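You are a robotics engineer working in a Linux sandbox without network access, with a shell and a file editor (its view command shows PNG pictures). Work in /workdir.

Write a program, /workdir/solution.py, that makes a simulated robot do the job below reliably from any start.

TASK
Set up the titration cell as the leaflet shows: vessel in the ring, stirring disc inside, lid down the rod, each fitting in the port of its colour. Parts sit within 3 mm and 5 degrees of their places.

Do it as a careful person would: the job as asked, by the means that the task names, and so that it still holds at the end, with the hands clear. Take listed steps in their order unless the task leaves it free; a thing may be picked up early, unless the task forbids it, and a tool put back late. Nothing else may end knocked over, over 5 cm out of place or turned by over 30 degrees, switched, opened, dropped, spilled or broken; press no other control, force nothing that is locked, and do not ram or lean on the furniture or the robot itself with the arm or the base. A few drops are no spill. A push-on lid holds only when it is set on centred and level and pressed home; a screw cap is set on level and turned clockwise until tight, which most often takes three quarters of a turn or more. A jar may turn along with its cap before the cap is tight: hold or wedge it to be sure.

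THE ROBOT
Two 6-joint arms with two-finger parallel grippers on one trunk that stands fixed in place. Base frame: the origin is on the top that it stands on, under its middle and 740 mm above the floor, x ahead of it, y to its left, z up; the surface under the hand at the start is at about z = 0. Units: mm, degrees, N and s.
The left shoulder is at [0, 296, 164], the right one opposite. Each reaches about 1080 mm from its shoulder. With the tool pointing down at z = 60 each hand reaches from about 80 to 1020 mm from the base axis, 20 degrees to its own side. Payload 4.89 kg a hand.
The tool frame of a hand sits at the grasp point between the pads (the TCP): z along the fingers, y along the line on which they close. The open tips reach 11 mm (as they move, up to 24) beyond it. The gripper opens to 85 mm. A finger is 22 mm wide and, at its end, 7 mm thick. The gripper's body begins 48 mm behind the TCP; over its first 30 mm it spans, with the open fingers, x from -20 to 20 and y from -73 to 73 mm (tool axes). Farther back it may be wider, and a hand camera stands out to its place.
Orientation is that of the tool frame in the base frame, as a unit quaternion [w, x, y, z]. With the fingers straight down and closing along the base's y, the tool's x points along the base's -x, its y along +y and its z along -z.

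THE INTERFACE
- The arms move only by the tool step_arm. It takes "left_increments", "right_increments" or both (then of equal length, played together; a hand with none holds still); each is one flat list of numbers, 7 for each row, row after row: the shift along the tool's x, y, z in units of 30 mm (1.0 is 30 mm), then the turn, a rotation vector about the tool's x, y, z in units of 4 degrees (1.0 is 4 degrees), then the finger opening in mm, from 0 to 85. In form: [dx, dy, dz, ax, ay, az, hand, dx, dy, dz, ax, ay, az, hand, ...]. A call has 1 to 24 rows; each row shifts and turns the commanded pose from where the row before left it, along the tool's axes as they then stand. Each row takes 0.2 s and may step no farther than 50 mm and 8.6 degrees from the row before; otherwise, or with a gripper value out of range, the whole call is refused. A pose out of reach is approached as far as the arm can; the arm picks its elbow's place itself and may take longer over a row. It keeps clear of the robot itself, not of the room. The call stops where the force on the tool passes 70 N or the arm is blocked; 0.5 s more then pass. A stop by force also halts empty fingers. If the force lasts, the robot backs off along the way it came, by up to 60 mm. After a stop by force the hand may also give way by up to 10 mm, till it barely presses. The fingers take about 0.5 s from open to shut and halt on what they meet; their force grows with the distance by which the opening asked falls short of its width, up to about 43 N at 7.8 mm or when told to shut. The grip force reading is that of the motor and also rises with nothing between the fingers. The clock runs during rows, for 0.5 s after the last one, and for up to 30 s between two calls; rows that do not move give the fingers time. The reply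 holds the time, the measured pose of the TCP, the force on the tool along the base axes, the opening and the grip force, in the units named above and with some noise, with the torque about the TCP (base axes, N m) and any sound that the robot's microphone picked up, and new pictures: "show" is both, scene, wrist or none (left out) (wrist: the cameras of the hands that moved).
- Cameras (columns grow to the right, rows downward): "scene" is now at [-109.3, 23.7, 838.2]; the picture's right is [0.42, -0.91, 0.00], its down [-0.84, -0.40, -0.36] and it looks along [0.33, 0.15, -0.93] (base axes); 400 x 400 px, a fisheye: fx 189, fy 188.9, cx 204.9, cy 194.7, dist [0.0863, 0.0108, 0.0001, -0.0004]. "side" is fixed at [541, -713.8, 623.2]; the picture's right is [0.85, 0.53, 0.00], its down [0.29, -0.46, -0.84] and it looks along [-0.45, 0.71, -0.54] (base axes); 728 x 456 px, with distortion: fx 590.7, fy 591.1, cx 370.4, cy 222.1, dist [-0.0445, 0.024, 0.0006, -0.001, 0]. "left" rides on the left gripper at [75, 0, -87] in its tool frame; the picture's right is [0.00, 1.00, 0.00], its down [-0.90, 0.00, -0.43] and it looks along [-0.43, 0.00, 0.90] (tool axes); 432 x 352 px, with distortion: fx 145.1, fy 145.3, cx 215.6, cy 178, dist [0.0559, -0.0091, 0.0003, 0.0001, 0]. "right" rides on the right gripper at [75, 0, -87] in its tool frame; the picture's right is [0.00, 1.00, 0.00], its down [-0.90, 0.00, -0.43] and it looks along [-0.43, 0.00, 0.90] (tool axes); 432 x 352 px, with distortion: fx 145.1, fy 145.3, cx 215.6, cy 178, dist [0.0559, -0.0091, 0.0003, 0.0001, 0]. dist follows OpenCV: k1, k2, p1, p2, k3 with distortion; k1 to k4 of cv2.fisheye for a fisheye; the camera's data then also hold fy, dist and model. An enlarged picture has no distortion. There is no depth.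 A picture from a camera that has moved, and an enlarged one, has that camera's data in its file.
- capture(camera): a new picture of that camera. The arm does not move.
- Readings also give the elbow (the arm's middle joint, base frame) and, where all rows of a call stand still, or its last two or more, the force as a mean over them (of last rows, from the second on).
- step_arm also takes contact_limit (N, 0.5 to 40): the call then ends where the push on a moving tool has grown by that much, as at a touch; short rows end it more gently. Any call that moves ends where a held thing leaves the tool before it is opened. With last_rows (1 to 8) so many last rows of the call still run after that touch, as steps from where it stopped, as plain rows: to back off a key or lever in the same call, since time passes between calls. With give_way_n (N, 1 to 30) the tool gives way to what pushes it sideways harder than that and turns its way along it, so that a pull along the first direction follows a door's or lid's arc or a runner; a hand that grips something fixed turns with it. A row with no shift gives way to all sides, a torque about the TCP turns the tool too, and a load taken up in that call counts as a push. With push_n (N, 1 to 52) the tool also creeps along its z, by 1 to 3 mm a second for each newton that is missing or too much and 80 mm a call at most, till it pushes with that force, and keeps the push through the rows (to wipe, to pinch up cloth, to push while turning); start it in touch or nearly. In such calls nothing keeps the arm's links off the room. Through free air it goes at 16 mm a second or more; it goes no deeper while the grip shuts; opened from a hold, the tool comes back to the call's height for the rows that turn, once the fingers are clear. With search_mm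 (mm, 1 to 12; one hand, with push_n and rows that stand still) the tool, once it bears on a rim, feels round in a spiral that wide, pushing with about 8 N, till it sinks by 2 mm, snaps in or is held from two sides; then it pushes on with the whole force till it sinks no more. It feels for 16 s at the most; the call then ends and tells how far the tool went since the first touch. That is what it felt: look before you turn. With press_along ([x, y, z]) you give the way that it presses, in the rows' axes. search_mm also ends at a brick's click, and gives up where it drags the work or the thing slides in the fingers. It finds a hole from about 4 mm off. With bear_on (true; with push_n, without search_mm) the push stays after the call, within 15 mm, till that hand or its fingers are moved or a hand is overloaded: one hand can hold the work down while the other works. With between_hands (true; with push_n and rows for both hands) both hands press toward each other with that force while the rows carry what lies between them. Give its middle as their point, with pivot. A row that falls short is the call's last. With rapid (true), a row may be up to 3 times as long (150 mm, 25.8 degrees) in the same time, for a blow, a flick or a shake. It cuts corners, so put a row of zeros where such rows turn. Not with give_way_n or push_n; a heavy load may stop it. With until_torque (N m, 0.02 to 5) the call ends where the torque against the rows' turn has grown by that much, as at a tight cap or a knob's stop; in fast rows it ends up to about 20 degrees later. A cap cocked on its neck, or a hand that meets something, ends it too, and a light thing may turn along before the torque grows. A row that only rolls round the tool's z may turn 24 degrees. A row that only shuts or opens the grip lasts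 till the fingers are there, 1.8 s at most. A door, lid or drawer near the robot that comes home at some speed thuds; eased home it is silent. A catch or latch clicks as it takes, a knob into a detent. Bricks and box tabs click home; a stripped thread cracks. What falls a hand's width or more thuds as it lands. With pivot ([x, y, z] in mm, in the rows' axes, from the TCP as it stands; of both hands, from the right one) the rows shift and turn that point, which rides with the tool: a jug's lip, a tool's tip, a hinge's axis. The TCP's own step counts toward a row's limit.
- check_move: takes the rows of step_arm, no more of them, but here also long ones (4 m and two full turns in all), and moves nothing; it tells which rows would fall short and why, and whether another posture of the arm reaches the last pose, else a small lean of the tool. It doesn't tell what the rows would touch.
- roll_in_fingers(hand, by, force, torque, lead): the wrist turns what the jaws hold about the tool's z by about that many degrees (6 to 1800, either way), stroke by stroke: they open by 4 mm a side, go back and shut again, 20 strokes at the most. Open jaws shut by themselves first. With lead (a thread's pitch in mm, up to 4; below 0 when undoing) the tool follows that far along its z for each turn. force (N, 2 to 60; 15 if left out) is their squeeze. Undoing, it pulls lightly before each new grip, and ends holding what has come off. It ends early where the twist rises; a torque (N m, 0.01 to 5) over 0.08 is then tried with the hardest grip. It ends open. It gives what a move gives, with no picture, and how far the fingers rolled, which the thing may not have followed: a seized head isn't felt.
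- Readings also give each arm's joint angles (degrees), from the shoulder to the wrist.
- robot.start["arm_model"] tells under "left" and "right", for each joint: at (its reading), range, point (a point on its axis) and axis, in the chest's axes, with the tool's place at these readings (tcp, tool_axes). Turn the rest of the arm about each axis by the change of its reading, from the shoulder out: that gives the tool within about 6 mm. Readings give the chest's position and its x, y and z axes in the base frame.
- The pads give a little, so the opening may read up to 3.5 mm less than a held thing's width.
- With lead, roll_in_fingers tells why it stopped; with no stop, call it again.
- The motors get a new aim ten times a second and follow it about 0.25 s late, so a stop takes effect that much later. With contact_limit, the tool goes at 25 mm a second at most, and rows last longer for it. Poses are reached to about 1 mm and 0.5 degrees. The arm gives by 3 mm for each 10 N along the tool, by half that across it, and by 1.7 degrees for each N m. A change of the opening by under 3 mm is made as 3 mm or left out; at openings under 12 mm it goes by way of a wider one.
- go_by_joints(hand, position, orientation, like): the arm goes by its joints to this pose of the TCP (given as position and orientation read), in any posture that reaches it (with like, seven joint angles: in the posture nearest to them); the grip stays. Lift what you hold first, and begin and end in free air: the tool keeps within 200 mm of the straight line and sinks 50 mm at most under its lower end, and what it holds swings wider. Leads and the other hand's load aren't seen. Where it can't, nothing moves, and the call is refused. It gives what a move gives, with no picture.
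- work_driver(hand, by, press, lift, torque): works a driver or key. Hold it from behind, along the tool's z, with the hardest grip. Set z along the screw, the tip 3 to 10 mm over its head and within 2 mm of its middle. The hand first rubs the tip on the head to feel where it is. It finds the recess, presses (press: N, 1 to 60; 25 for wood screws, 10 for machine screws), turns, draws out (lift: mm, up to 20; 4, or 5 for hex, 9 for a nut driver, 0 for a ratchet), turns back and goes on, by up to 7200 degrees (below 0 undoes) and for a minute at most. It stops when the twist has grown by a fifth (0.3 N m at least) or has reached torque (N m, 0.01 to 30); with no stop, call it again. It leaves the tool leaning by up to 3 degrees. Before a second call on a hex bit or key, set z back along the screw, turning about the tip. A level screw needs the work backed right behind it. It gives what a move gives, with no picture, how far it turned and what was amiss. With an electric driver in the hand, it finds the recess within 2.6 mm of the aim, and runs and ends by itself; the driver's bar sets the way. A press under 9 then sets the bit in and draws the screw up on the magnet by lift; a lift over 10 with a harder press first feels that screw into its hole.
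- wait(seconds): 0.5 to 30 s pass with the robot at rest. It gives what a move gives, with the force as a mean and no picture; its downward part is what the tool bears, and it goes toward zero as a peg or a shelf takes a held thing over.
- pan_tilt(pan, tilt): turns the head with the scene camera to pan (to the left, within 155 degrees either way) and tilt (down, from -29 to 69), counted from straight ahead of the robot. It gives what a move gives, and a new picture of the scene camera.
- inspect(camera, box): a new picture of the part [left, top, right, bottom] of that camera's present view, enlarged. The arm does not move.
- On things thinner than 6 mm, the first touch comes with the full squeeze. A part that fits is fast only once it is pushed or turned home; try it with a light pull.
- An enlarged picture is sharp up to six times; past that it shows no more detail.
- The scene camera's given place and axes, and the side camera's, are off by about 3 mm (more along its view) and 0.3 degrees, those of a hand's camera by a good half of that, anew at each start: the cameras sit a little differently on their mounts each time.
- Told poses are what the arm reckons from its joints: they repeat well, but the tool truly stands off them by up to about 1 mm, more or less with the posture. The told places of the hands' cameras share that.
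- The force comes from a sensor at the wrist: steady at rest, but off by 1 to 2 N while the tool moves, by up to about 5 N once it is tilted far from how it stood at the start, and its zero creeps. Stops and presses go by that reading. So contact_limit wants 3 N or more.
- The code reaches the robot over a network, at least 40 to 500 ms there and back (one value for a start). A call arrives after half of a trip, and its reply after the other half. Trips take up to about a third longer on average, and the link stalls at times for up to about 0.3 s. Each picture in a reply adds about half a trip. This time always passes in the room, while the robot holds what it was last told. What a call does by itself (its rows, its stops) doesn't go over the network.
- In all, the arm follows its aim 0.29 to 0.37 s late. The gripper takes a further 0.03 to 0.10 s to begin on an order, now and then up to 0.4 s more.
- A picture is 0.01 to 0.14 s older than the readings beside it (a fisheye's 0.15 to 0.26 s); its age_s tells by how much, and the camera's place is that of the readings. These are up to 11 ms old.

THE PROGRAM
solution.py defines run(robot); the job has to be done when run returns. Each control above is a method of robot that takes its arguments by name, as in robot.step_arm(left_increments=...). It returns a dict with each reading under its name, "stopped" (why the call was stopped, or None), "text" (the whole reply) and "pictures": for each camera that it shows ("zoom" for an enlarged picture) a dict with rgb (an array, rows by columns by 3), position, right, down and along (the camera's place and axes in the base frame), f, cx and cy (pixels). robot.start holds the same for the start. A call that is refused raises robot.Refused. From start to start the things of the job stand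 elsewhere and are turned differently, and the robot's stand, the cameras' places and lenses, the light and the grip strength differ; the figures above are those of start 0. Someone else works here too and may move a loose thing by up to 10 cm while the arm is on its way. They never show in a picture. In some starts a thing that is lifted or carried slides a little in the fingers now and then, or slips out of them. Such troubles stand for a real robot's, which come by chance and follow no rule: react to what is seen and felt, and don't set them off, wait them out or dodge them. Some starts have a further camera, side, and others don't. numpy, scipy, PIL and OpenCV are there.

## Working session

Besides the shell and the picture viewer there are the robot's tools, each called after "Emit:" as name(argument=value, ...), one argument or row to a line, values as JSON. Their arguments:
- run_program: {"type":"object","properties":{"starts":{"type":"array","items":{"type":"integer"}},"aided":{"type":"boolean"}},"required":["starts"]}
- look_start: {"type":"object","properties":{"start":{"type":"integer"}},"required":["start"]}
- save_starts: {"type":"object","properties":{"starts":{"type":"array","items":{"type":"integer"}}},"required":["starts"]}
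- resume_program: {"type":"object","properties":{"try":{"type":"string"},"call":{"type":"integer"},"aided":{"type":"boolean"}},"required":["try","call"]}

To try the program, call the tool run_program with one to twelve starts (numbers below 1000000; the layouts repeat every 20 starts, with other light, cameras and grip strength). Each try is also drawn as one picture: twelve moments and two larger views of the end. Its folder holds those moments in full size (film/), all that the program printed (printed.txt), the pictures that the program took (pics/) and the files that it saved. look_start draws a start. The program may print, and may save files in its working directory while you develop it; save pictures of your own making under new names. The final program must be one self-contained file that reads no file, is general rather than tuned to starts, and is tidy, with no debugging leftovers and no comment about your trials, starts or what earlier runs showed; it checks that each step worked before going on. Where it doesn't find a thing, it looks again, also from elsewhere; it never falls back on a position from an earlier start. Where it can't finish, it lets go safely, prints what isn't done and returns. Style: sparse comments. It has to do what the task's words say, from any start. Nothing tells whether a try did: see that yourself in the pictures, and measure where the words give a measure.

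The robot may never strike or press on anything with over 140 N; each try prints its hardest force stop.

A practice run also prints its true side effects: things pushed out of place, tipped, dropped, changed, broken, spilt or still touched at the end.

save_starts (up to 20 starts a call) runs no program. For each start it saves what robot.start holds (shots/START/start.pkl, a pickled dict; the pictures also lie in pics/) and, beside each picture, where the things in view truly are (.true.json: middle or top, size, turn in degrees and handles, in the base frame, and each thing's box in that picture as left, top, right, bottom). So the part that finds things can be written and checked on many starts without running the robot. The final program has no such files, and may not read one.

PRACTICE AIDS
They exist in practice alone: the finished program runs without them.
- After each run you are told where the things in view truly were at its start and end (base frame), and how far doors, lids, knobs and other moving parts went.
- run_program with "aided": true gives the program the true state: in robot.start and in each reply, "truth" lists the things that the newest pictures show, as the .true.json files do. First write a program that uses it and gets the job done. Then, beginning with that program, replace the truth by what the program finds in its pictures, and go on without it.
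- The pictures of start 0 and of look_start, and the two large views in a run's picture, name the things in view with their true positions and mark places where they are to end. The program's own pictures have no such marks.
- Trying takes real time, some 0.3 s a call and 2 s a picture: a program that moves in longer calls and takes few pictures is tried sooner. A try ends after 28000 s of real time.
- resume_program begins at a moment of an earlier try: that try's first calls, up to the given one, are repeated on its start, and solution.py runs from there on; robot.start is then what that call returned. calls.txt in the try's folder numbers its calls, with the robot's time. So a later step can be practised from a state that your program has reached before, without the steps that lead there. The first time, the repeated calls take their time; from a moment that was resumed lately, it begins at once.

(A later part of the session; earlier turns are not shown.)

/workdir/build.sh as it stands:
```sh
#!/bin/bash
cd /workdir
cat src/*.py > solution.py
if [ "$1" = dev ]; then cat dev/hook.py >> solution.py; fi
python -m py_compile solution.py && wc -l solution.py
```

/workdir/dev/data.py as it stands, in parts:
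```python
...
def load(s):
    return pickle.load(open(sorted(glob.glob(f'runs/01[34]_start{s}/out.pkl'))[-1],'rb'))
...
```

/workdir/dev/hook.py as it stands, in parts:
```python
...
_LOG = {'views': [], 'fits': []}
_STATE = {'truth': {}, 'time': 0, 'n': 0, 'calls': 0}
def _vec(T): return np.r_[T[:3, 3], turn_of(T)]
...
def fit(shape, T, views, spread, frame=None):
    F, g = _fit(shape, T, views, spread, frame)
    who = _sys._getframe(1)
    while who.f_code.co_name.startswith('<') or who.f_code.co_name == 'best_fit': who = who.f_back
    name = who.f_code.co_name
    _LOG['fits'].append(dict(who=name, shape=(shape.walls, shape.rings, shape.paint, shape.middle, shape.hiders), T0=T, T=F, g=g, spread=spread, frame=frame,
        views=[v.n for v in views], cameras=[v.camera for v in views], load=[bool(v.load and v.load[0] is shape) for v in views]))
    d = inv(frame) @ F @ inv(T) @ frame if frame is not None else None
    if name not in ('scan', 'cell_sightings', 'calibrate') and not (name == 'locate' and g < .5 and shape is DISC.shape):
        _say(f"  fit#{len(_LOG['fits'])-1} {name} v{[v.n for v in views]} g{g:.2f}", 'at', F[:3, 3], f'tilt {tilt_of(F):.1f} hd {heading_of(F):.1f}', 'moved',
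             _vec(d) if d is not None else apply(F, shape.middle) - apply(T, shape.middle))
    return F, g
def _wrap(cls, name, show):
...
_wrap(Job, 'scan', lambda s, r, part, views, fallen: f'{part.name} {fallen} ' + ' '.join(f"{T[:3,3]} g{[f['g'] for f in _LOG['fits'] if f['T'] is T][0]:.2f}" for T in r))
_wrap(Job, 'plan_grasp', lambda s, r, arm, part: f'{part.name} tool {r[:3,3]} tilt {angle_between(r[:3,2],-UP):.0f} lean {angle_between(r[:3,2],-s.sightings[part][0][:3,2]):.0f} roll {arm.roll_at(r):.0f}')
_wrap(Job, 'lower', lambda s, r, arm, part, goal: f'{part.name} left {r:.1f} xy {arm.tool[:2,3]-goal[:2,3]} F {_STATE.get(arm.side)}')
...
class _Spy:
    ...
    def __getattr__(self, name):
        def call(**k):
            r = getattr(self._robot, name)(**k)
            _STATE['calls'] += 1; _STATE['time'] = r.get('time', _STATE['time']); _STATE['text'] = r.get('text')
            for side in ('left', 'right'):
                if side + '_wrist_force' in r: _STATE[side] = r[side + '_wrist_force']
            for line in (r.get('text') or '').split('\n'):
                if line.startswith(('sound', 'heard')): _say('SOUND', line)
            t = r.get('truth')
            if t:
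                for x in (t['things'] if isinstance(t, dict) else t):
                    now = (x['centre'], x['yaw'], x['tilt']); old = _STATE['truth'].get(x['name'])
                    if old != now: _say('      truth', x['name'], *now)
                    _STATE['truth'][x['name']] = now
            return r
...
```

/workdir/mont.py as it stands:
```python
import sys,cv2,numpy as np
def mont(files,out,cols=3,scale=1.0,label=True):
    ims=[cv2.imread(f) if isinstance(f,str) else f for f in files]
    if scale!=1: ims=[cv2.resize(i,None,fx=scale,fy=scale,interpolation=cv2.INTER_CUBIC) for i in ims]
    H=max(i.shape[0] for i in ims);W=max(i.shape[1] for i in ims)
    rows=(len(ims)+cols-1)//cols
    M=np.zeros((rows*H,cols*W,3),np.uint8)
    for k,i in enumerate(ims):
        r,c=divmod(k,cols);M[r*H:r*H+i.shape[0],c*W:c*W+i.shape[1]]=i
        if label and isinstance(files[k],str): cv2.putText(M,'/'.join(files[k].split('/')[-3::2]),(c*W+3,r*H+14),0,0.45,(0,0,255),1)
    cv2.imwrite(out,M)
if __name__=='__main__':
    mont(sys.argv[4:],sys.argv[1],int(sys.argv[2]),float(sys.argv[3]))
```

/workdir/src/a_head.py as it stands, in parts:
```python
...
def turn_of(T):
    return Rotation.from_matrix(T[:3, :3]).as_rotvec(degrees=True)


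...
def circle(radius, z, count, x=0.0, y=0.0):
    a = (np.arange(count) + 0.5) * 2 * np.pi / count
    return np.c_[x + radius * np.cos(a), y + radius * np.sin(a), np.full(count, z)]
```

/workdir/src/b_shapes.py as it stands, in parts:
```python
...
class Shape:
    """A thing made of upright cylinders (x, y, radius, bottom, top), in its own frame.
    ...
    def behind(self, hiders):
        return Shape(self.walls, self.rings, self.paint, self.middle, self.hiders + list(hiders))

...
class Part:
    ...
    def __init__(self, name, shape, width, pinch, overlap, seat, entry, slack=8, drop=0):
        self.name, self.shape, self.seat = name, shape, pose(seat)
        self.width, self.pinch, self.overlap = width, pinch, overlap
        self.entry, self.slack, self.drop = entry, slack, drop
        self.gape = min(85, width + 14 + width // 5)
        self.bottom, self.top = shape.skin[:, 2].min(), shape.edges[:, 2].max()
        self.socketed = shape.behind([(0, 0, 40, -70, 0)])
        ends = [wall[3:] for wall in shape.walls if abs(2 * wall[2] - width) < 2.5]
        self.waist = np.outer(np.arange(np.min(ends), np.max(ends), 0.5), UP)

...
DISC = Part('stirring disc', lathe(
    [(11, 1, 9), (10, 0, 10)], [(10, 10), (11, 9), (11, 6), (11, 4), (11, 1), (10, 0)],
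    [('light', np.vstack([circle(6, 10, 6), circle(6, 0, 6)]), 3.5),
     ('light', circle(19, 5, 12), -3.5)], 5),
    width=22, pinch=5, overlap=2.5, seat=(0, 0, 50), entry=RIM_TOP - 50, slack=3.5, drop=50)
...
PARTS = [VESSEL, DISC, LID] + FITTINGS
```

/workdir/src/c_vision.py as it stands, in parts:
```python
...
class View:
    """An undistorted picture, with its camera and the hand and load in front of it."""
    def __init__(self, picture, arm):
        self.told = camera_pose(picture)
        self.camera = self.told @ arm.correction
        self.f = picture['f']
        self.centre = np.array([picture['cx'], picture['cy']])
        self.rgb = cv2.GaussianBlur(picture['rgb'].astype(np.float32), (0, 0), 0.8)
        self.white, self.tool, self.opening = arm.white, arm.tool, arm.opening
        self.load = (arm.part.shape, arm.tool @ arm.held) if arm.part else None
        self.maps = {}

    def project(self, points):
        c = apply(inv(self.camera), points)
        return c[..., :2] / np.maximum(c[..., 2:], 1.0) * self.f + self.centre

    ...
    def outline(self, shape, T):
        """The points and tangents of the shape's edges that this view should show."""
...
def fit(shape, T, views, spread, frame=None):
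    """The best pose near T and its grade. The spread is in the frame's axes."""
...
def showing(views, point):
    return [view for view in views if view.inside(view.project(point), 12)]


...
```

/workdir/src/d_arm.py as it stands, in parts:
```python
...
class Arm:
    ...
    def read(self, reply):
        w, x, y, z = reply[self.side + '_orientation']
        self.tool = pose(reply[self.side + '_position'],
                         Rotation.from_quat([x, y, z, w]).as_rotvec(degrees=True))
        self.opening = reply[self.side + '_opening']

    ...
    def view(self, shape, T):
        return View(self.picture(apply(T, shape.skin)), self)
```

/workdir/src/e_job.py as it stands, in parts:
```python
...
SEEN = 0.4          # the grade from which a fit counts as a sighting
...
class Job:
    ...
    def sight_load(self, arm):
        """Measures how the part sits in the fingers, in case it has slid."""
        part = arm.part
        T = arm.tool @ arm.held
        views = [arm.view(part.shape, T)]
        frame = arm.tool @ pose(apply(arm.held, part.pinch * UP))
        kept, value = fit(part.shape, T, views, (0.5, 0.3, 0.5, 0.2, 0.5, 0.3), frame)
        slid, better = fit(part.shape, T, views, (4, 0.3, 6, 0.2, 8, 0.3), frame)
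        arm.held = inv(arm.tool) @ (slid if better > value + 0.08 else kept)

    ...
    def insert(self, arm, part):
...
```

```bash
cd /workdir && cat runs/017_start18/printed.txt | cut -c1-220 | head -150
cat > dev/rv.py <<'EOF'
"""Replay helpers: rv.py RUN fit-numbers... draws overlays"""
import sys,pickle,glob,types; sys.path.insert(0,'.')
from mont import mont
import numpy as np, cv2
np.set_printoptions(precision=2, suppress=True, linewidth=170)
exec(''.join(open(f).read() for f in sorted(glob.glob('src/*.py'))))
BY={p.name:p for p in PARTS}
def vec(T): return np.r_[T[:3,3],turn_of(T)]
def log(run):
    return pickle.load(open(sorted(glob.glob(f'runs/{run}*/log.pkl') or glob.glob(f'runs/*_start{run}/log.pkl'))[-1],'rb'))
def getview(L,n):
    d=L['views'][n]; pic=dict(d['picture']); pic['rgb']=cv2.imdecode(d['png'],1)
    arm=types.SimpleNamespace(correction=d['correction'],white=d['white'],tool=d['tool'],opening=d['opening'],part=BY.get(d['part']),held=d['held'])
    v=View(pic,arm); v.raw=pic['rgb']; v.d=d; return v
def getfit(L,k):
    f=dict(L['fits'][k]); f['shape']=Shape(*f['shape']); V=[getview(L,n) for n in f['views']]
    for v,l in zip(V,f['load']):
        if l: f['shape']=v.load[0]
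    f['V']=V; return f
def overlay(v,items,s=1.5,crop=None,text=None):
    im=cv2.resize(v.raw[...,::-1],None,fx=s,fy=s,interpolation=cv2.INTER_CUBIC); U=[]
    for shape,T in items:
        P,_=v.outline(shape,T)
        for u in (v.project(P)+.5)*s-.5: cv2.circle(im,(int(round(u[0])),int(round(u[1]))),1,(255,0,255),-1); U.append(u)
    if crop and len(U):
        U=np.array(U); c=(U.min(0)+U.max(0))/2; im=cv2.getRectSubPix(im,(crop,crop),tuple(c))
    if text: cv2.putText(im,text,(4,16),0,.55,(0,0,255),2)
    return im
if __name__=='__main__':
    ims=[]
    for a in sys.argv[1:]:
        run,ks=a.split(':'); L=log(run)
        for k in ks.split(','):
            if k[0]=='v': ims.append(overlay(getview(L,int(k[1:])),[],1.2,text=f'{run} {k}')); continue
            f=getfit(L,int(k))
            for v,n in list(zip(f['V'],f['views']))[-2:]: ims.append(overlay(v,[(f['shape'],f['T'])],1.2,text=f"{run} #{k} v{n} {f['who']} {f['g']:.2f}"))
    mont(ims,'v/a.png',min(4,len(ims)) if len(ims)!=6 else 3)
EOF
```

```text
[  1     1]       truth titration stand [348.0, -4.0, 80.0] 160.0 0
[  1     1]       truth titration vessel [378.0, 312.0, 48.0] -89.0 0
[  1     1]       truth stirring disc [312.0, 312.0, 13.0] -89.0 0
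[  1     1]       truth cell lid [363.0, 188.0, 22.0] -35.0 0
[  1     1]       truth septum plug [297.0, -250.0, 76.0] -95.0 0
[  1     1]       truth dosing tip [303.0, -166.0, 61.0] -95.0 0
[  1     1]       truth platinum electrode [293.0, -291.0, 69.0] -95.0 0
[  1     1]       truth drying tube [300.0, -208.0, 102.0] -95.0 0
[  1     1]       truth titration cell leaflet [573.0, -20.0, 133.0] -91.0 0
[  1     1]       truth cell parts holder [350.0, 252.0, 4.0] -89.0 0
[  1     1]       truth fitting holder [294.0, -228.0, 37.0] -95.0 0
[  1     1]       truth lens wipe box [640.0, -510.0, 35.0] -97.0 0
[ 19    31] calibrate left [0.26, 0.36, 0.65, 0.0, 0.01, -0.03] cell [354.2  10.3   0.   -0.   -0.  159.6] (3.5s)
[ 27    41] scan vessel False [377.2 312.6   8.6] g0.71 [ 508.  -127.     5.5] g0.33 (0.7s)
[ 27    41] scan stirring disc False [312.5 312.7  10.3] g0.97 [ 275.1 -167.9   11.8] g0.73 (5.6s)
[ 27    41] scan lid False [350.8 170.5  27.6] g0.86 [331.4 184.5  32.2] g0.17 (3.7s)
[ 28    52]       truth label tape roll [640.0, 490.0, 10.0] -90.0 0
[ 31    54]   fit#30 locate v[11, 12] g0.77 at [378.6 312.6   8.3] tilt 0.4 hd -0.1 moved [ 0.9  0.1 -0.3]
[ 32    54] plan_grasp vessel tool [378.3 312.8  73.9] tilt 0 lean 0 roll -5 (0.5s)
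[ 35    61]   fit#31 pick v[13] g0.85 at [379.  313.    7.3] tilt 0.3 hd -0.0 moved [ 0.4  0.2 -1. ]
[ 35    61]   fit#32 pick v[11, 12, 13] g0.78 at [378.2 312.9   8. ] tilt 0.0 hd 0.0 moved [-0.1  0.1 -0.3]
[ 38    67]       truth titration vessel [378.0, 313.0, 48.0] -89.0 0
[ 38    67] take vessel opening 59.8 (0.0s)
[ 39    69]       truth titration vessel [377.0, 313.0, 73.0] -89.0 0
[ 40    71]       truth titration vessel [377.0, 313.0, 215.0] -89.0 0
[ 41    72]       truth titration vessel [377.0, 313.0, 215.0] -90.0 0
[ 42    72]   fit#33 sight_load v[14] g0.74 at [378.1 313.9 174.4] tilt 0.9 hd -0.0 moved [ 0.9  0.4  0.4 -0.1 -1.  -0. ]
[ 42    72]   fit#34 sight_load v[14] g0.55 at [388.9 313.7 183. ] tilt 10.1 hd -0.0 moved [  0.2   0.3  -7.2   0.1 -10.2   0. ]
[ 43    75]       truth titration vessel [432.0, -13.0, 215.0] -155.0 0
[ 45    77]       truth titration vessel [322.0, -64.0, 216.0] -155.0 0
[ 46    77]   fit#35 find_cell v[15, 16] g0.86 at [354.5  10.6   0. ] tilt 0.0 hd 159.4 moved [0.2 0.3 0. ]
[ 48    79]       truth titration vessel [354.0, 11.0, 215.0] -155.0 1
[ 49    85]       truth titration vessel [354.0, 11.0, 110.0] -155.0 1
[ 50    85]   fit#36 sight_load v[17] g0.81 at [354.7  11.2  68.6] tilt 0.4 hd -65.7 moved [ 0.8  0.7  0.3 -0.1 -0.3  0. ]
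[ 50    85]   fit#37 sight_load v[17] g0.85 at [354.7  11.3  69.3] tilt 0.6 hd -65.7 moved [ 1.1  0.6 -0.4 -0.1 -0.4  0. ]
[ 51    85]   fit#38 insert v[18] g0.91 at [354.3  10.2   0. ] tilt 0.0 hd 159.4 moved [-0.2 -0.3  0. ]
[ 51    85]   fit#39 insert v[18] g0.91 at [354.3  10.2   0. ] tilt 0.0 hd 159.4 moved [-0.2 -0.3  0. ]
[ 52    86]       truth titration vessel [354.0, 9.0, 109.0] -155.0 1
[ 53    90]       truth titration vessel [353.0, 9.0, 87.0] -155.0 1
[ 53    90] lower vessel left -0.1 xy [-0.6 -0.1] F [0.1, 0.6, 0.7] (0.0s)
[ 54    91]       truth titration vessel [353.0, 10.0, 86.0] -155.0 0
[ 60    98]   fit#40 find_cell v[19, 20] g0.85 at [354.5  10.6   0. ] tilt 0.0 hd 159.5 moved [0.2 0.3 0. ]
[ 60    98]   fit#41 offset_from_seat v[19, 20] g0.80 at [353.2  10.9  46. ] tilt 0.6 hd 159.5 moved [-0.8  0.4 -0. ]
[ 60    98] offset_from_seat vessel [ 1.3  0.1 -0.   0.2 -0.5 -0. ] (0.2s)
[ 64   104]   fit#42 locate v[21, 22] g0.92 at [313.3 312.2   6.8] tilt 4.2 hd -0.1 moved [ 1.1 -0.  -3.5]
[ 64   104]   fit#43 locate v[21, 22] g0.92 at [313.3 312.2   6.8] tilt 4.2 hd 0.0 moved [ 1.1 -0.  -3.5]
[ 64   104]   fit#44 locate v[21, 22] g0.91 at [313.1 312.2   6.7] tilt 3.0 hd 0.8 moved [ 1.   0.  -3.6]
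[ 64   104]   fit#45 locate v[21, 22] g0.91 at [313.3 312.2   6.8] tilt 3.9 hd 61.5 moved [ 1.  -0.  -3.5]
[ 64   104]   fit#46 locate v[21, 22] g0.92 at [313.2 312.1   6.8] tilt 3.8 hd 120.8 moved [ 1.  -0.  -3.5]
[ 64   104]   fit#47 locate v[21, 22] g0.84 at [314.7 311.8   7.4] tilt 19.0 hd 177.5 moved [ 1.2  0.1 -3.1]
[ 64   104]   fit#48 locate v[21, 22] g0.91 at [313.4 312.2   6.9] tilt 4.4 hd -121.4 moved [ 1.1  0.  -3.4]
[ 64   104]   fit#49 locate v[21, 22] g0.90 at [313.1 312.2   6.7] tilt 3.0 hd -60.7 moved [ 1.   0.  -3.6]
[ 64   104]   fit#50 locate v[21, 22] g0.57 at [308.9 311.6  15.8] tilt 120.3 hd 19.0 moved [ 1.2  0.4 -2. ]
[ 64   104]   fit#51 locate v[21, 22] g0.85 at [312.5 312.   17.6] tilt 171.7 hd 49.2 moved [ 0.9  0.4 -2.6]
[ 65   104] plan_grasp stirring disc tool [313.  312.3  33. ] tilt 0 lean 0 roll -6 (0.2s)
[ 68   112]   fit#52 pick v[23] g0.91 at [312.2 312.4   8.5] tilt 0.2 hd -0.0 moved [-0.8  0.1  1.7]
[ 68   112]   fit#53 pick v[21, 22, 23] g0.89 at [312.7 312.3   7.4] tilt 0.0 hd 0.0 moved [-0.3  0.   0.6]
[ 71   118] take stirring disc opening 22.0 (0.0s)
[ 72   120]       truth stirring disc [311.0, 312.0, 38.0] -89.0 0
[ 73   122]       truth stirring disc [312.0, 312.0, 181.0] -89.0 0
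[ 74   123]       truth stirring disc [312.0, 312.0, 181.0] -89.0 1
[ 75   123]   fit#54 sight_load v[24] g0.00 at [312.6 313.1 175.5] tilt 0.2 hd -0.1 moved [ 0.3  0.7 -0.5  0.   0.   0. ]
[ 75   123]   fit#55 sight_load v[24] g0.19 at [331.1 313.  171.3] tilt 0.4 hd 0.1 moved [-18.2   0.6   3.7  -0.    0.4  -0.2]
[ 76   125]       truth stirring disc [312.0, 312.0, 184.0] -89.0 1
[ 77   127]       truth stirring disc [434.0, 28.0, 184.0] -125.0 0
[ 79   129]       truth stirring disc [364.0, -70.0, 184.0] -125.0 0
[ 80   129]   fit#56 find_cell v[25, 26] g0.80 at [354.2  10.9   0. ] tilt 0.0 hd 159.7 moved [-0.3  0.3  0. ]
[ 82   131]       truth stirring disc [338.0, 22.0, 184.0] -125.0 0
[ 83   134]       truth stirring disc [339.0, 21.0, 141.0] -125.0 0
[ 84   134]   fit#57 sight_load v[27] g0.24 at [355.6  11.  132.8] tilt 0.2 hd -35.2 moved [-0.5  0.3 -0.4  0.   0.  -0. ]
[ 84   134]   fit#58 sight_load v[27] g0.24 at [344.   19.5 132.7] tilt 19.8 hd -35.4 moved [ 15.6   0.6  -0.1   0.1 -19.7   0.2]
[ 85   134]   fit#59 insert v[28] g0.79 at [354.4  10.2   0. ] tilt 0.0 hd 159.4 moved [ 0.2 -0.7  0. ]
[ 85   134]   fit#60 insert v[28] g0.78 at [354.4  10.2   0. ] tilt 0.0 hd 159.5 moved [ 0.2 -0.7  0. ]
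[ 86   136]       truth stirring disc [338.0, 20.0, 141.0] -125.0 0
[ 87   138]       truth stirring disc [338.0, 20.0, 131.0] -125.0 0
[ 87   138] play stopped in row 8 (left hand): the force on the tool changed by as much as was asked; the commanded pose now li {'contact_limit': 5} at [338.5  19.9 152. ] F [0.1, 0.3, 1.2] (0.0s)
[ 87   138] lower stirring disc left 22.6 xy [ 0.1 -0.6] F [0.1, 0.3, 1.2] (0.0s)
stirring disc: the fingers met the vessel
[ 88   139]       truth stirring disc [338.0, 20.0, 183.0] -125.0 0
[ 89   140]       truth stirring disc [338.0, 20.0, 183.0] -125.0 1
[ 90   140]   fit#61 sight_load v[29] g0.01 at [354.3   9.9 174.4] tilt 0.5 hd -35.7 moved [ 0.2 -0.1  0.2  0.  -0.  -0. ]
[ 90   140]   fit#62 sight_load v[29] g0.09 at [361.1   5.4 183.9] tilt 11.8 hd -35.6 moved [ -6.8   0.2  -9.2   0.  -12.3  -0. ]
[ 91   142]       truth stirring disc [435.0, 8.0, 178.0] -125.0 0
[ 93   144]       truth stirring disc [342.0, -70.0, 178.0] -125.0 0
[ 94   144]   fit#63 find_cell v[30, 31] g0.79 at [354.   10.9   0. ] tilt 0.0 hd 159.7 moved [-0.4  0.7  0. ]
[ 95   144]       truth stirring disc [343.0, -70.0, 178.0] -125.0 0
[ 96   146]       truth stirring disc [335.0, 31.0, 181.0] -125.0 12
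[ 97   149]       truth stirring disc [336.0, 31.0, 138.0] -125.0 12
[ 98   149]   fit#64 sight_load v[32] g0.09 at [353.6   9.8 133. ] tilt 0.1 hd -50.1 moved [-0.  -0.8 -0.2  0.   0.1  0. ]
[ 98   149]   fit#65 sight_load v[32] g0.16 at [350.8  14.7 148.7] tilt 17.2 hd -50.2 moved [ 10.    0.1 -14.   -0.  -17.2   0.1]
[ 99   149]   fit#66 insert v[33] g0.81 at [354.   10.5   0. ] tilt 0.0 hd 159.6 moved [-0.  -0.5 -0. ]
[ 99   149]   fit#67 insert v[33] g0.81 at [354.   10.5   0. ] tilt 0.0 hd 159.7 moved [-0.  -0.4 -0. ]
[100   151]       truth stirring disc [337.0, 31.0, 138.0] -125.0 12
[101   153]       truth stirring disc [336.0, 31.0, 131.0] -125.0 12
[101   153] play stopped in row 7 (left hand): the force on the tool changed by as much as was asked; the commanded pose now li {'contact_limit': 5} at [340.   26.7 151.1] F [-0.4, 0.1, 1.1] (0.0s)
[101   153] lower stirring disc left 26.1 xy [ 0.4 -0.5] F [-0.4, 0.1, 1.1] (0.0s)
stirring disc: the fingers met the vessel
[102   154]       truth stirring disc [336.0, 31.0, 181.0] -126.0 12
[103   156]       truth stirring disc [339.0, 28.0, 178.0] -124.0 0
[104   156]   fit#68 sight_load v[34] g0.01 at [357.7   7.3 178.8] tilt 11.8 hd -49.2 moved [0.1 0.3 0.2 0.  0.  0. ]
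[104   156]   fit#69 sight_load v[34] g0.15 at [354.3  11.2 174.2] tilt 31.8 hd -49.2 moved [  6.9   0.3   5.4  -0.  -20.    0. ]
[105   157]       truth stirring disc [339.0, 28.0, 184.0] -124.0 0
[106   159]       truth stirring disc [422.0, 53.0, 185.0] -90.0 0
[108   161]       truth stirring disc [389.0, -63.0, 184.0] -90.0 0
[109   161]   fit#70 find_cell v[35, 36] g0.76 at [354.2  10.8   0. ] tilt 0.0 hd 159.6 moved [0.2 0.3 0. ]
[110   161]       truth stirring disc [389.0, -62.0, 184.0] -90.0 0
[111   163]       truth stirring disc [337.0, 11.0, 191.0] -82.0 32
[112   166]       truth stirring disc [337.0, 11.0, 148.0] -82.0 32
[113   166]   fit#71 sight_load v[37] g0.02 at [354.6  11.3 132.7] tilt 0.1 hd -5.3 moved [-0.3  0.4 -0.4  0.   0.   0. ]
[113   166]   fit#72 sight_load v[37] g0.13 at [359.5  10.2 145.2] tilt 26.2 hd -5.3 moved [ -0.1  -0.1 -14.4  -0.   26.1  -0. ]
[114   166]   fit#73 insert v[38] g0.78 at [353.9  10.1   0. ] tilt 0.0 hd 159.8 moved [-0.3 -0.7 -0. ]
[114   166]   fit#74 insert v[38] g0.78 at [353.9  10.1   0. ] tilt 0.0 hd 159.7 moved [-0.3 -0.7  0. ]
[115   170]       truth stirring disc [334.0, 11.0, 130.0] -80.0 9
[115   170] play stopped in row 13 (left hand): the force on the tool changed by as much as was asked; the commanded pose now l {'contact_limit': 5} at [337.8  10.7 149.9] F [0.3, 0.6, 0.4] (0.0s)
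[116   171] play stopped in row 3 (left hand): the force on the tool changed by as much as was asked; the commanded pose now li {'contact_limit': 5} at [337.8  10.6 149.9] F [0.1, 0.4, 0.5] (0.0s)
[116   171] lower stirring disc left 37.0 xy [ 2.  -0.6] F [0.1, 0.4, 0.5] (0.0s)
stirring disc: the fingers met the vessel
[117   173]       truth stirring disc [333.0, 11.0, 180.0] -80.0 9
[118   174]       truth stirring disc [336.0, 11.0, 178.0] -83.0 0
[119   174]       truth stirring disc [336.0, 10.0, 178.0] -83.0 0
[119   174]   fit#75 sight_load v[39] g0.12 at [356.5   9.2 187.3] tilt 6.0 hd -8.1 moved [ 0.   0.4  0.2  0.  -0.   0. ]
[119   174]   fit#76 sight_load v[39] g0.04 at [355.5   9.2 197.2] tilt 21.3 hd -8.1 moved [  2.3   0.3  -9.4   0.  -15.3   0. ]
[120   176]       truth stirring disc [435.0, 7.0, 179.0] -125.0 0
[122   178]       truth stirring disc [342.0, -70.0, 178.0] -125.0 0
[123   178]   fit#77 find_cell v[40, 41] g0.79 at [354.   10.8   0. ] tilt 0.0 hd 159.6 moved [0.1 0.7 0. ]
[125   180]       truth stirring disc [339.0, 26.0, 179.0] -125.0 6
[126   184]       truth stirring disc [340.0, 26.0, 130.0] -125.0 6
[126   184] play stopped in row 12 (left hand): the force on the tool changed by as much as was asked; the commanded pose now l {'contact_limit': 5} at [342.2  23.7 150.9] F [-0.1, 0.4, 1.0] (0.0s)
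stirring disc: something is in the way to its seat
[127   185]       truth stirring disc [340.0, 26.0, 180.0] -125.0 6
[128   189]       truth stirring disc [298.0, 520.0, 379.0] -75.0 0
Not done: stirring disc, lid, septum plug, dosing tip, platinum electrode, drying tube
views 42 cpu 18
```

```bash
cd /workdir && python dev/rv.py 017:33,34,36,37,54,55,57,58,53
```

```text
(no output)
```

View /workdir/v/a.png

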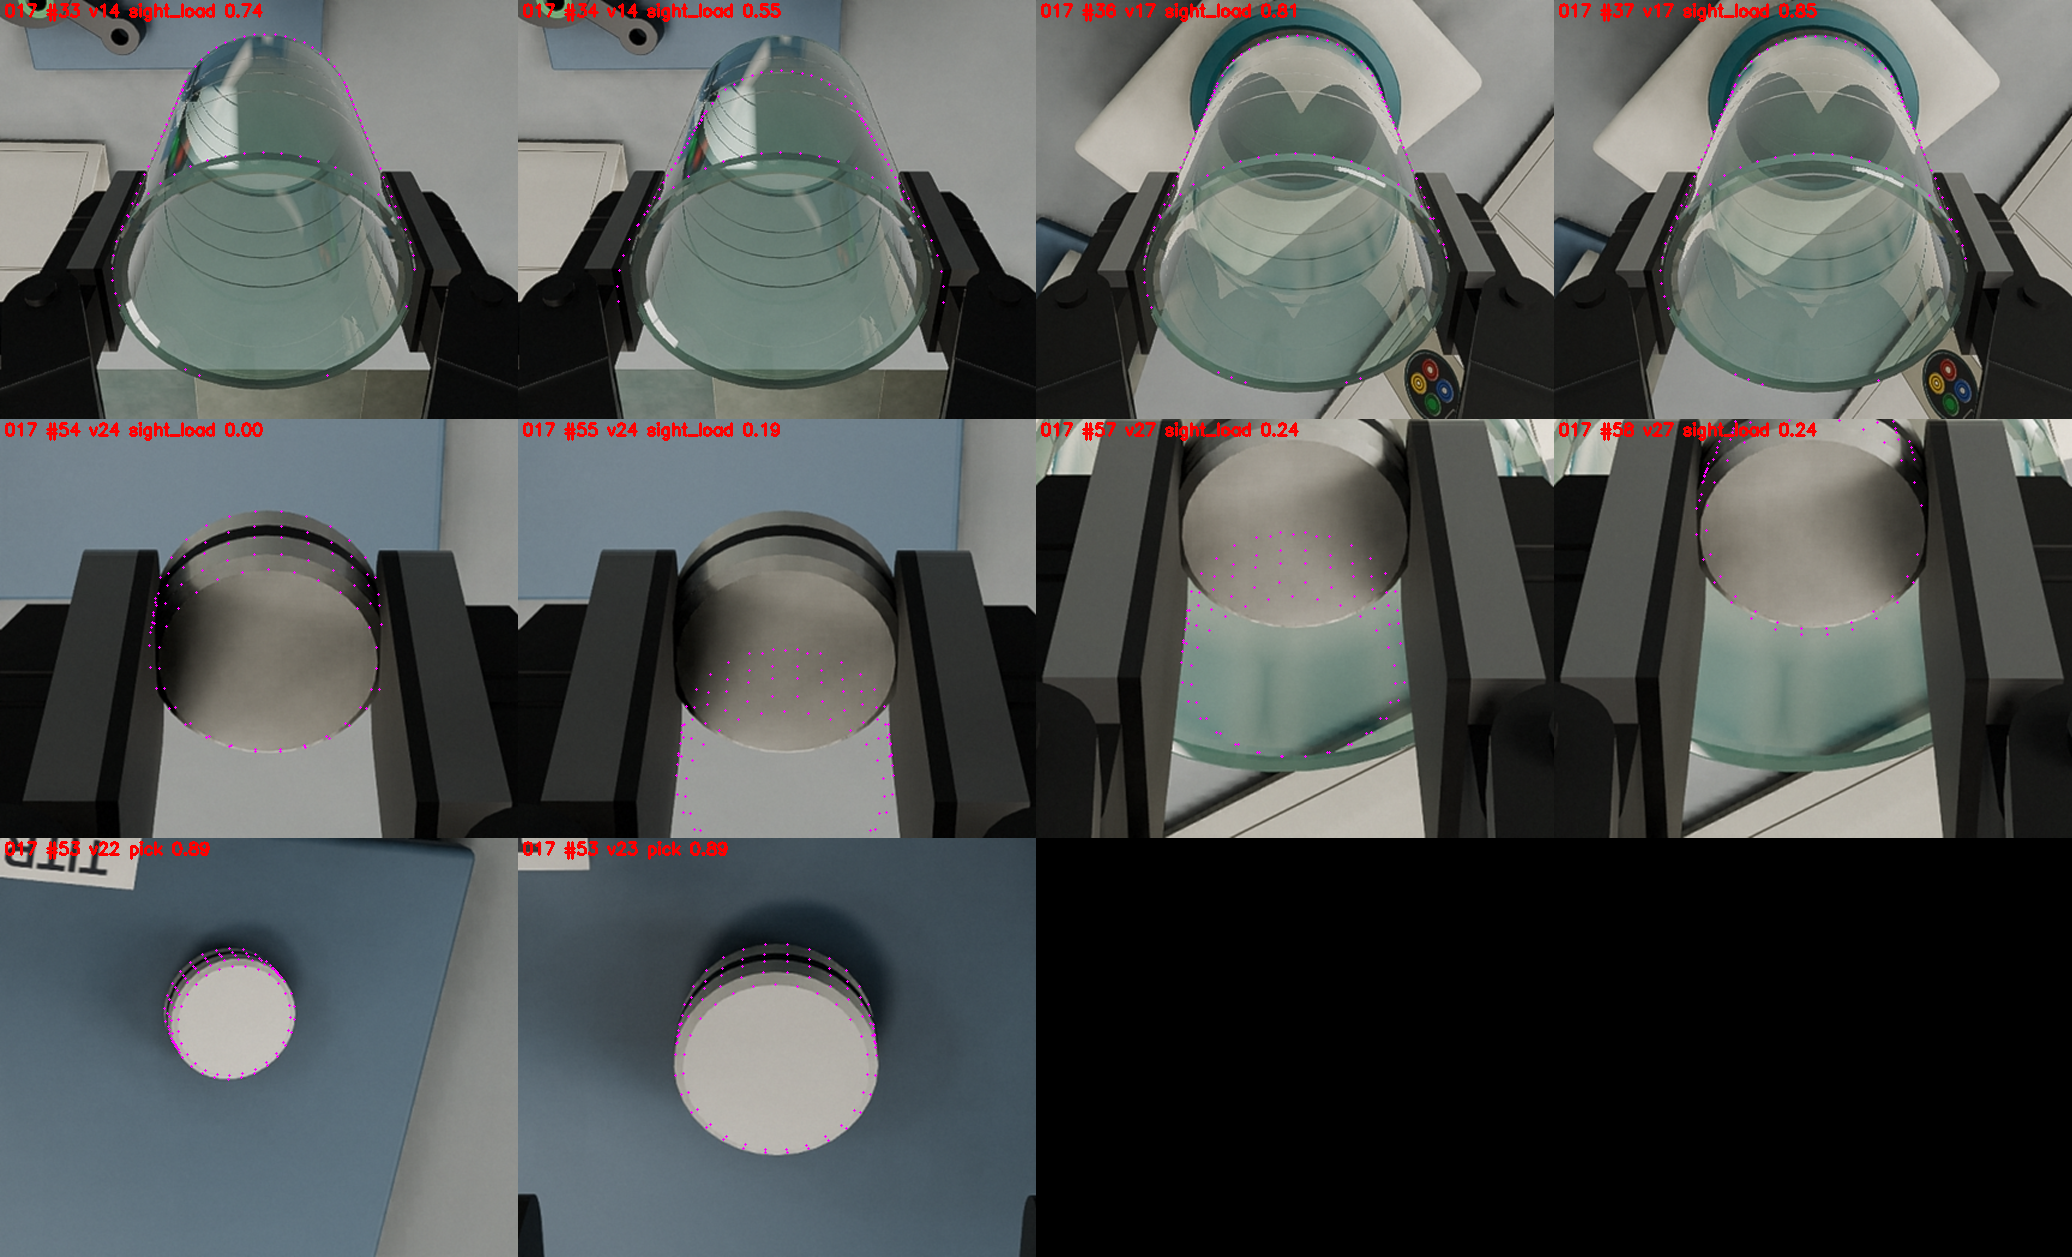

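```bash
cd /workdir && python - <<'EOF'
b=open('src/b_shapes.py').read()
b=b.replace("        self.socketed = shape.behind([(0, 0, 40, -70, 0)])\n","        self.socketed = shape.behind([(0, 0, 40, -70, 0)])\n        self.shaded = Shape(shape.walls, shape.rings, [], shape.middle)\n")
open('src/b_shapes.py','w').write(b)
c=open('src/c_vision.py').read()
c=c.replace("(arm.part.shape, arm.tool @ arm.held)","(arm.part.shaded, arm.tool @ arm.held)")
open('src/c_vision.py','w').write(c)
e=open('src/e_job.py').read()
e=e.replace('''        views = [arm.view(part.shape, T)]
''','''        views = [arm.view(part.shaded, T)]
''').replace("kept, value = fit(part.shape,","kept, value = fit(part.shaded,").replace("slid, better = fit(part.shape,","slid, better = fit(part.shaded,")
e=e.replace("(slid if better > value + 0.08 else kept)","(slid if better > max(value + 0.1, SEEN) else kept)")
open('src/e_job.py','w').write(e)
h=open('dev/hook.py').read()
h=h.replace("if old != now: _say","if old != now and (old is not None) and not _STATE.get('quiet'): _say")
h=h.replace("not (name == 'locate' and g < .5 and shape is DISC.shape)","not (name == 'locate' and shape is DISC.shape)")
h=h.replace("_wrap(Job, 'plan_grasp'","_wrap(Job, 'locate', lambda s, r, part: f'{part.name} {_vec(s.sightings[part][0])} g{max(f[\"g\"] for f in _LOG[\"fits\"] if f[\"views\"] == [v.n for v in r[1]]):.2f} #{len(_LOG[\"fits\"])-1}')\n_wrap(Job, 'plan_grasp'")
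open('dev/hook.py','w').write(h)
EOF
./build.sh dev
```

```text
1150 solution.py
```

Emit:
run_program(
  starts=[18],
)

```text
start 18: the program crashed; ended at 40 s after 27 calls; force stops 0; side effects: none; picture: runs/018_start18/film.png
truly, at the start (base frame, mm): titration stand middle [348.0, -4.0, 80.0], turned 160.0 degrees; titration vessel middle [378.0, 312.0, 48.0], turned -89.0 degrees; stirring disc middle [312.0, 312.0, 13.0], turned -89.0 degrees; cell lid middle [363.0, 188.0, 22.0], turned -35.0 degrees; septum plug middle [297.0, -250.0, 76.0], turned -95.0 degrees; dosing tip middle [303.0, -166.0, 61.0], turned -95.0 degrees; platinum electrode middle [293.0, -291.0, 69.0], turned -95.0 degrees; drying tube middle [300.0, -208.0, 102.0], turned -95.0 degrees; titration cell leaflet middle [573.0, -20.0, 133.0], turned -91.0 degrees; cell parts holder middle [350.0, 252.0, 4.0], turned -89.0 degrees; fitting holder middle [294.0, -228.0, 37.0], turned -95.0 degrees; lens wipe box middle [640.0, -510.0, 35.0], turned -97.0 degrees
truly, at the end (base frame, mm): titration stand middle [348.0, -4.0, 80.0], turned 160.0 degrees; titration vessel middle [378.0, 312.0, 48.0], turned -89.0 degrees; stirring disc middle [312.0, 312.0, 13.0], turned -89.0 degrees; cell lid middle [363.0, 188.0, 22.0], turned -35.0 degrees; septum plug middle [297.0, -250.0, 76.0], turned -95.0 degrees; dosing tip middle [303.0, -166.0, 61.0], turned -95.0 degrees; platinum electrode middle [293.0, -291.0, 69.0], turned -95.0 degrees; drying tube middle [300.0, -208.0, 102.0], turned -95.0 degrees; cell parts holder middle [350.0, 252.0, 4.0], turned -89.0 degrees
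[ 19    31] calibrate left [0.35, 0.22, 0.67, -0.03, -0.03, 0.03] cell [354.3  10.3   0.   -0.   -0.  159.5] (3.1s)
views 11 cpu 4
Traceback (most recent call last):
  File "solution.py", line 1147, in run
    try: _run(_Spy(robot))
         ~~~~^^^^^^^^^^^^^
  File "solution.py", line 1073, in run
    job.assemble()
    ~~~~~~~~~~~~^^
  File "solution.py", line 1058, in assemble
    self.install(part)
    ~~~~~~~~~~~~^^^^^^
  File "solution.py", line 1042, in install
    arm = self.active if self.active.part else self.pick(part)
                                               ~~~~~~~~~^^^^^^
  File "solution.py", line 950, in pick
    arm, views = self.locate(part)
                 ~~~~~~~~~~~^^^^^^
  File "solution.py", line 1113, in new
    r = old(self, *a, **k)
  File "solution.py", line 855, in locate
    for arm, guess in self.part_guesses(part):
                      ~~~~~~~~~~~~~~~~~^^^^^^
  File "solution.py", line 846, in part_guesses
    self.sightings[fellow] = self.scan(fellow, views, fallen=False)
                             ~~~~~~~~~^^^^^^^^^^^^^^^^^^^^^^^^^^^^^
  File "solution.py", line 1113, in new
    r = old(self, *a, **k)
  File "solution.py", line 825, in scan
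    found = [fit(shape, T, showing(views, apply(T, shape.middle)), spread_of(part, T))
             ~~~^^^^^^^^^^^^^^^^^^^^^^^^^^^^^^^^^^^^^^^^^^^^^^^^^^^^^^^^^^^^^^^^^^^^^^
  File "solution.py", line 1098, in fit
    F, g = _fit(shape, T, views, spread, frame)
           ~~~~^^^^^^^^^^^^^^^^^^^^^^^^^^^^^^^^
  File "solution.py", line 434, in fit
    found = search(shape, T, views, frame, spread)
  File "solution.py", line 389, in search
    edge, paint = match(shape, T, views, *motions(frame, steps), blur=blur)
                  ~~~~~^^^^^^^^^^^^^^^^^^^^^^^^^^^^^^^^^^^^^^^^^^^^^^^^^^^^
  File "solution.py", line 365, in match
    return zero + edge / max(count, 0.25 * len(shape.edges) * len(views)), zero + paint / len(views)
                                                                                  ~~~~~~^~~~~~~~~~~~
ZeroDivisionError: float division by zero
```

```bash
cd /workdir; cat runs/018_start18/printed.txt | cut -c1-200 | head -150
```

```text
[ 19    31] calibrate left [0.35, 0.22, 0.67, -0.03, -0.03, 0.03] cell [354.3  10.3   0.   -0.   -0.  159.5] (3.1s)
views 11 cpu 4
Traceback (most recent call last):
  File "solution.py", line 1147, in run
    try: _run(_Spy(robot))
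         ~~~~^^^^^^^^^^^^^
  File "solution.py", line 1073, in run
    job.assemble()
    ~~~~~~~~~~~~^^
  File "solution.py", line 1058, in assemble
    self.install(part)
    ~~~~~~~~~~~~^^^^^^
  File "solution.py", line 1042, in install
    arm = self.active if self.active.part else self.pick(part)
                                               ~~~~~~~~~^^^^^^
  File "solution.py", line 950, in pick
    arm, views = self.locate(part)
                 ~~~~~~~~~~~^^^^^^
  File "solution.py", line 1113, in new
    r = old(self, *a, **k)
  File "solution.py", line 855, in locate
    for arm, guess in self.part_guesses(part):
                      ~~~~~~~~~~~~~~~~~^^^^^^
  File "solution.py", line 846, in part_guesses
    self.sightings[fellow] = self.scan(fellow, views, fallen=False)
                             ~~~~~~~~~^^^^^^^^^^^^^^^^^^^^^^^^^^^^^
  File "solution.py", line 1113, in new
    r = old(self, *a, **k)
  File "solution.py", line 825, in scan
    found = [fit(shape, T, showing(views, apply(T, shape.middle)), spread_of(part, T))
             ~~~^^^^^^^^^^^^^^^^^^^^^^^^^^^^^^^^^^^^^^^^^^^^^^^^^^^^^^^^^^^^^^^^^^^^^^
  File "solution.py", line 1098, in fit
    F, g = _fit(shape, T, views, spread, frame)
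           ~~~~^^^^^^^^^^^^^^^^^^^^^^^^^^^^^^^^
  File "solution.py", line 434, in fit
    found = search(shape, T, views, frame, spread)
  File "solution.py", line 389, in search
    edge, paint = match(shape, T, views, *motions(frame, steps), blur=blur)
                  ~~~~~^^^^^^^^^^^^^^^^^^^^^^^^^^^^^^^^^^^^^^^^^^^^^^^^^^^^
  File "solution.py", line 365, in match
    return zero + edge / max(count, 0.25 * len(shape.edges) * len(views)), zero + paint / len(views)
                                                                                  ~~~~~~^~~~~~~~~~~~
ZeroDivisionError: float division by zero
```

```bash
cd /workdir && sed -i 's/    return \[view for view in views if view.inside(view.project(point), 12)\]/    return [view for view in views if view.inside(view.project(point), 12)] or views/' src/c_vision.py && ./build.sh dev
```

```text
1150 solution.py
```

Emit:
run_program(
  starts=[18],
)

```text
start 18: the program ran to its end; ended at 229 s after 139 calls; force stops 0; side effects: none; picture: runs/019_start18/film.png
truly, at the start (base frame, mm): titration stand middle [348.0, -4.0, 80.0], turned 160.0 degrees; titration vessel middle [378.0, 312.0, 48.0], turned -89.0 degrees; stirring disc middle [312.0, 312.0, 13.0], turned -89.0 degrees; cell lid middle [363.0, 188.0, 22.0], turned -35.0 degrees; septum plug middle [297.0, -250.0, 76.0], turned -95.0 degrees; dosing tip middle [303.0, -166.0, 61.0], turned -95.0 degrees; platinum electrode middle [293.0, -291.0, 69.0], turned -95.0 degrees; drying tube middle [300.0, -208.0, 102.0], turned -95.0 degrees; titration cell leaflet middle [573.0, -20.0, 133.0], turned -91.0 degrees; cell parts holder middle [350.0, 252.0, 4.0], turned -89.0 degrees; fitting holder middle [294.0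, -228.0, 37.0], turned -95.0 degrees; lens wipe box middle [640.0, -510.0, 35.0], turned -97.0 degrees
truly, at the end (base frame, mm): titration stand middle [348.0, -4.0, 80.0], turned 160.0 degrees; titration vessel middle [431.0, -131.0, 29.0], turned -103.0 degrees; stirring disc middle [445.0, -132.0, 9.0], turned -148.0 degrees; cell lid middle [363.0, 188.0, 22.0], turned -35.0 degrees; septum plug middle [297.0, -250.0, 76.0], turned -95.0 degrees; dosing tip middle [303.0, -166.0, 61.0], turned -95.0 degrees; platinum electrode middle [293.0, -291.0, 69.0], turned -95.0 degrees; drying tube middle [300.0, -208.0, 102.0], turned -95.0 degrees
 11.7 132.9] tilt 0.1 hd -65.6 moved [ 1.   0.7 -0.   0.  -0.2  0. ]
[ 83   133]   fit#58 sight_load v[27] g0.59 at [356.8   8.3 132.7] tilt 29.0 hd -65.6 moved [ -0.3   0.6   0.7  -0.  -29.3  -0. ]
[ 84   133]   fit#59 insert v[28] g0.84 at [354.7  10.6   0. ] tilt 0.0 hd 159.2 moved [ 0.   0.1 -0. ]
[ 84   133]   fit#60 insert v[28] g0.84 at [354.6  10.6   0. ] tilt 0.0 hd 159.2 moved [-0.   0.1 -0. ]
[ 86   139] lower stirring disc left -1.7 xy [0.7 0.1] F [0.2, 0.2, 0.3] (0.0s)
[ 93   147]   fit#61 find_cell v[29, 30] g0.59 at [354.5  10.6   0. ] tilt 0.0 hd 159.6 moved [-0.1 -0.   0. ]
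[ 93   147]   fit#62 offset_from_seat v[29, 30] g0.16 at [369.4  10.1  50.3] tilt 0.0 hd 159.6 moved [14.8 -0.5  0.3]
[ 93   147] offset_from_seat stirring disc None (0.2s)
stirring disc: it is not seen in its seat
[105   161] scan stirring disc False [ 276.1 -168.5   11.7] g0.73 [276.5 243.3  11. ] g0.59 (5.8s)
[105   161] scan lid False [351.  170.4  27.3] g0.85 [331.8 185.   31. ] g0.17 (3.4s)
[113   183] locate stirring disc [276.2 242.2   3.9   0.3  74.8   0. ] g0.48 #104 (11.0s)
[114   183] plan_grasp stirring disc tool [286.4 242.   27.9] tilt 15 lean 60 roll 8 (0.1s)
[117   191]   fit#105 pick v[41] g0.42 at [276.3 240.8   4.3] tilt 77.2 hd 0.1 moved [ 0.2 -1.3  0.2]
[117   191]   fit#106 pick v[39, 40, 41] g0.37 at [276.  242.7   3.7] tilt 74.8 hd 0.7 moved [-0.1  0.6 -0.3]
[118   195] play stopped in row 13 (left hand): the force on the tool changed by as much as was asked; the commanded pose now l {'contact_limit': 5} at [287.7 243.5  32.1] F [-0.2, 0.7, 1.0] (0.0s)
stirring disc: a finger met something
[125   203] locate stirring disc [275.7 234.3   6.6  -1.2  75.5   0. ] g0.46 #116 (0.6s)
[126   203] plan_grasp stirring disc tool [286.2 234.8  28.3] tilt 15 lean 60 roll 9 (0.1s)
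[129   212]   fit#117 pick v[44] g0.37 at [275.6 232.2   6.5] tilt 78.3 hd -0.1 moved [-0.1 -2.1 -0.3]
[129   212]   fit#118 pick v[42, 43, 44] g0.38 at [275.4 235.3   6.3] tilt 75.5 hd 0.7 moved [-0.3  1.1 -0.2]
[130   216] play stopped in row 13 (left hand): the force on the tool changed by as much as was asked; the commanded pose now l {'contact_limit': 5} at [287.5 235.5  32.3] F [-0.5, 0.1, 1.4] (0.0s)
stirring disc: a finger met something
[137   224] locate stirring disc [276.5 233.6   3.   -1.3  75.4   0. ] g0.45 #128 (0.6s)
stirring disc: there is no way to take hold of it
Not done: stirring disc, lid, septum plug, dosing tip, platinum electrode, drying tube
views 47 cpu 29
```

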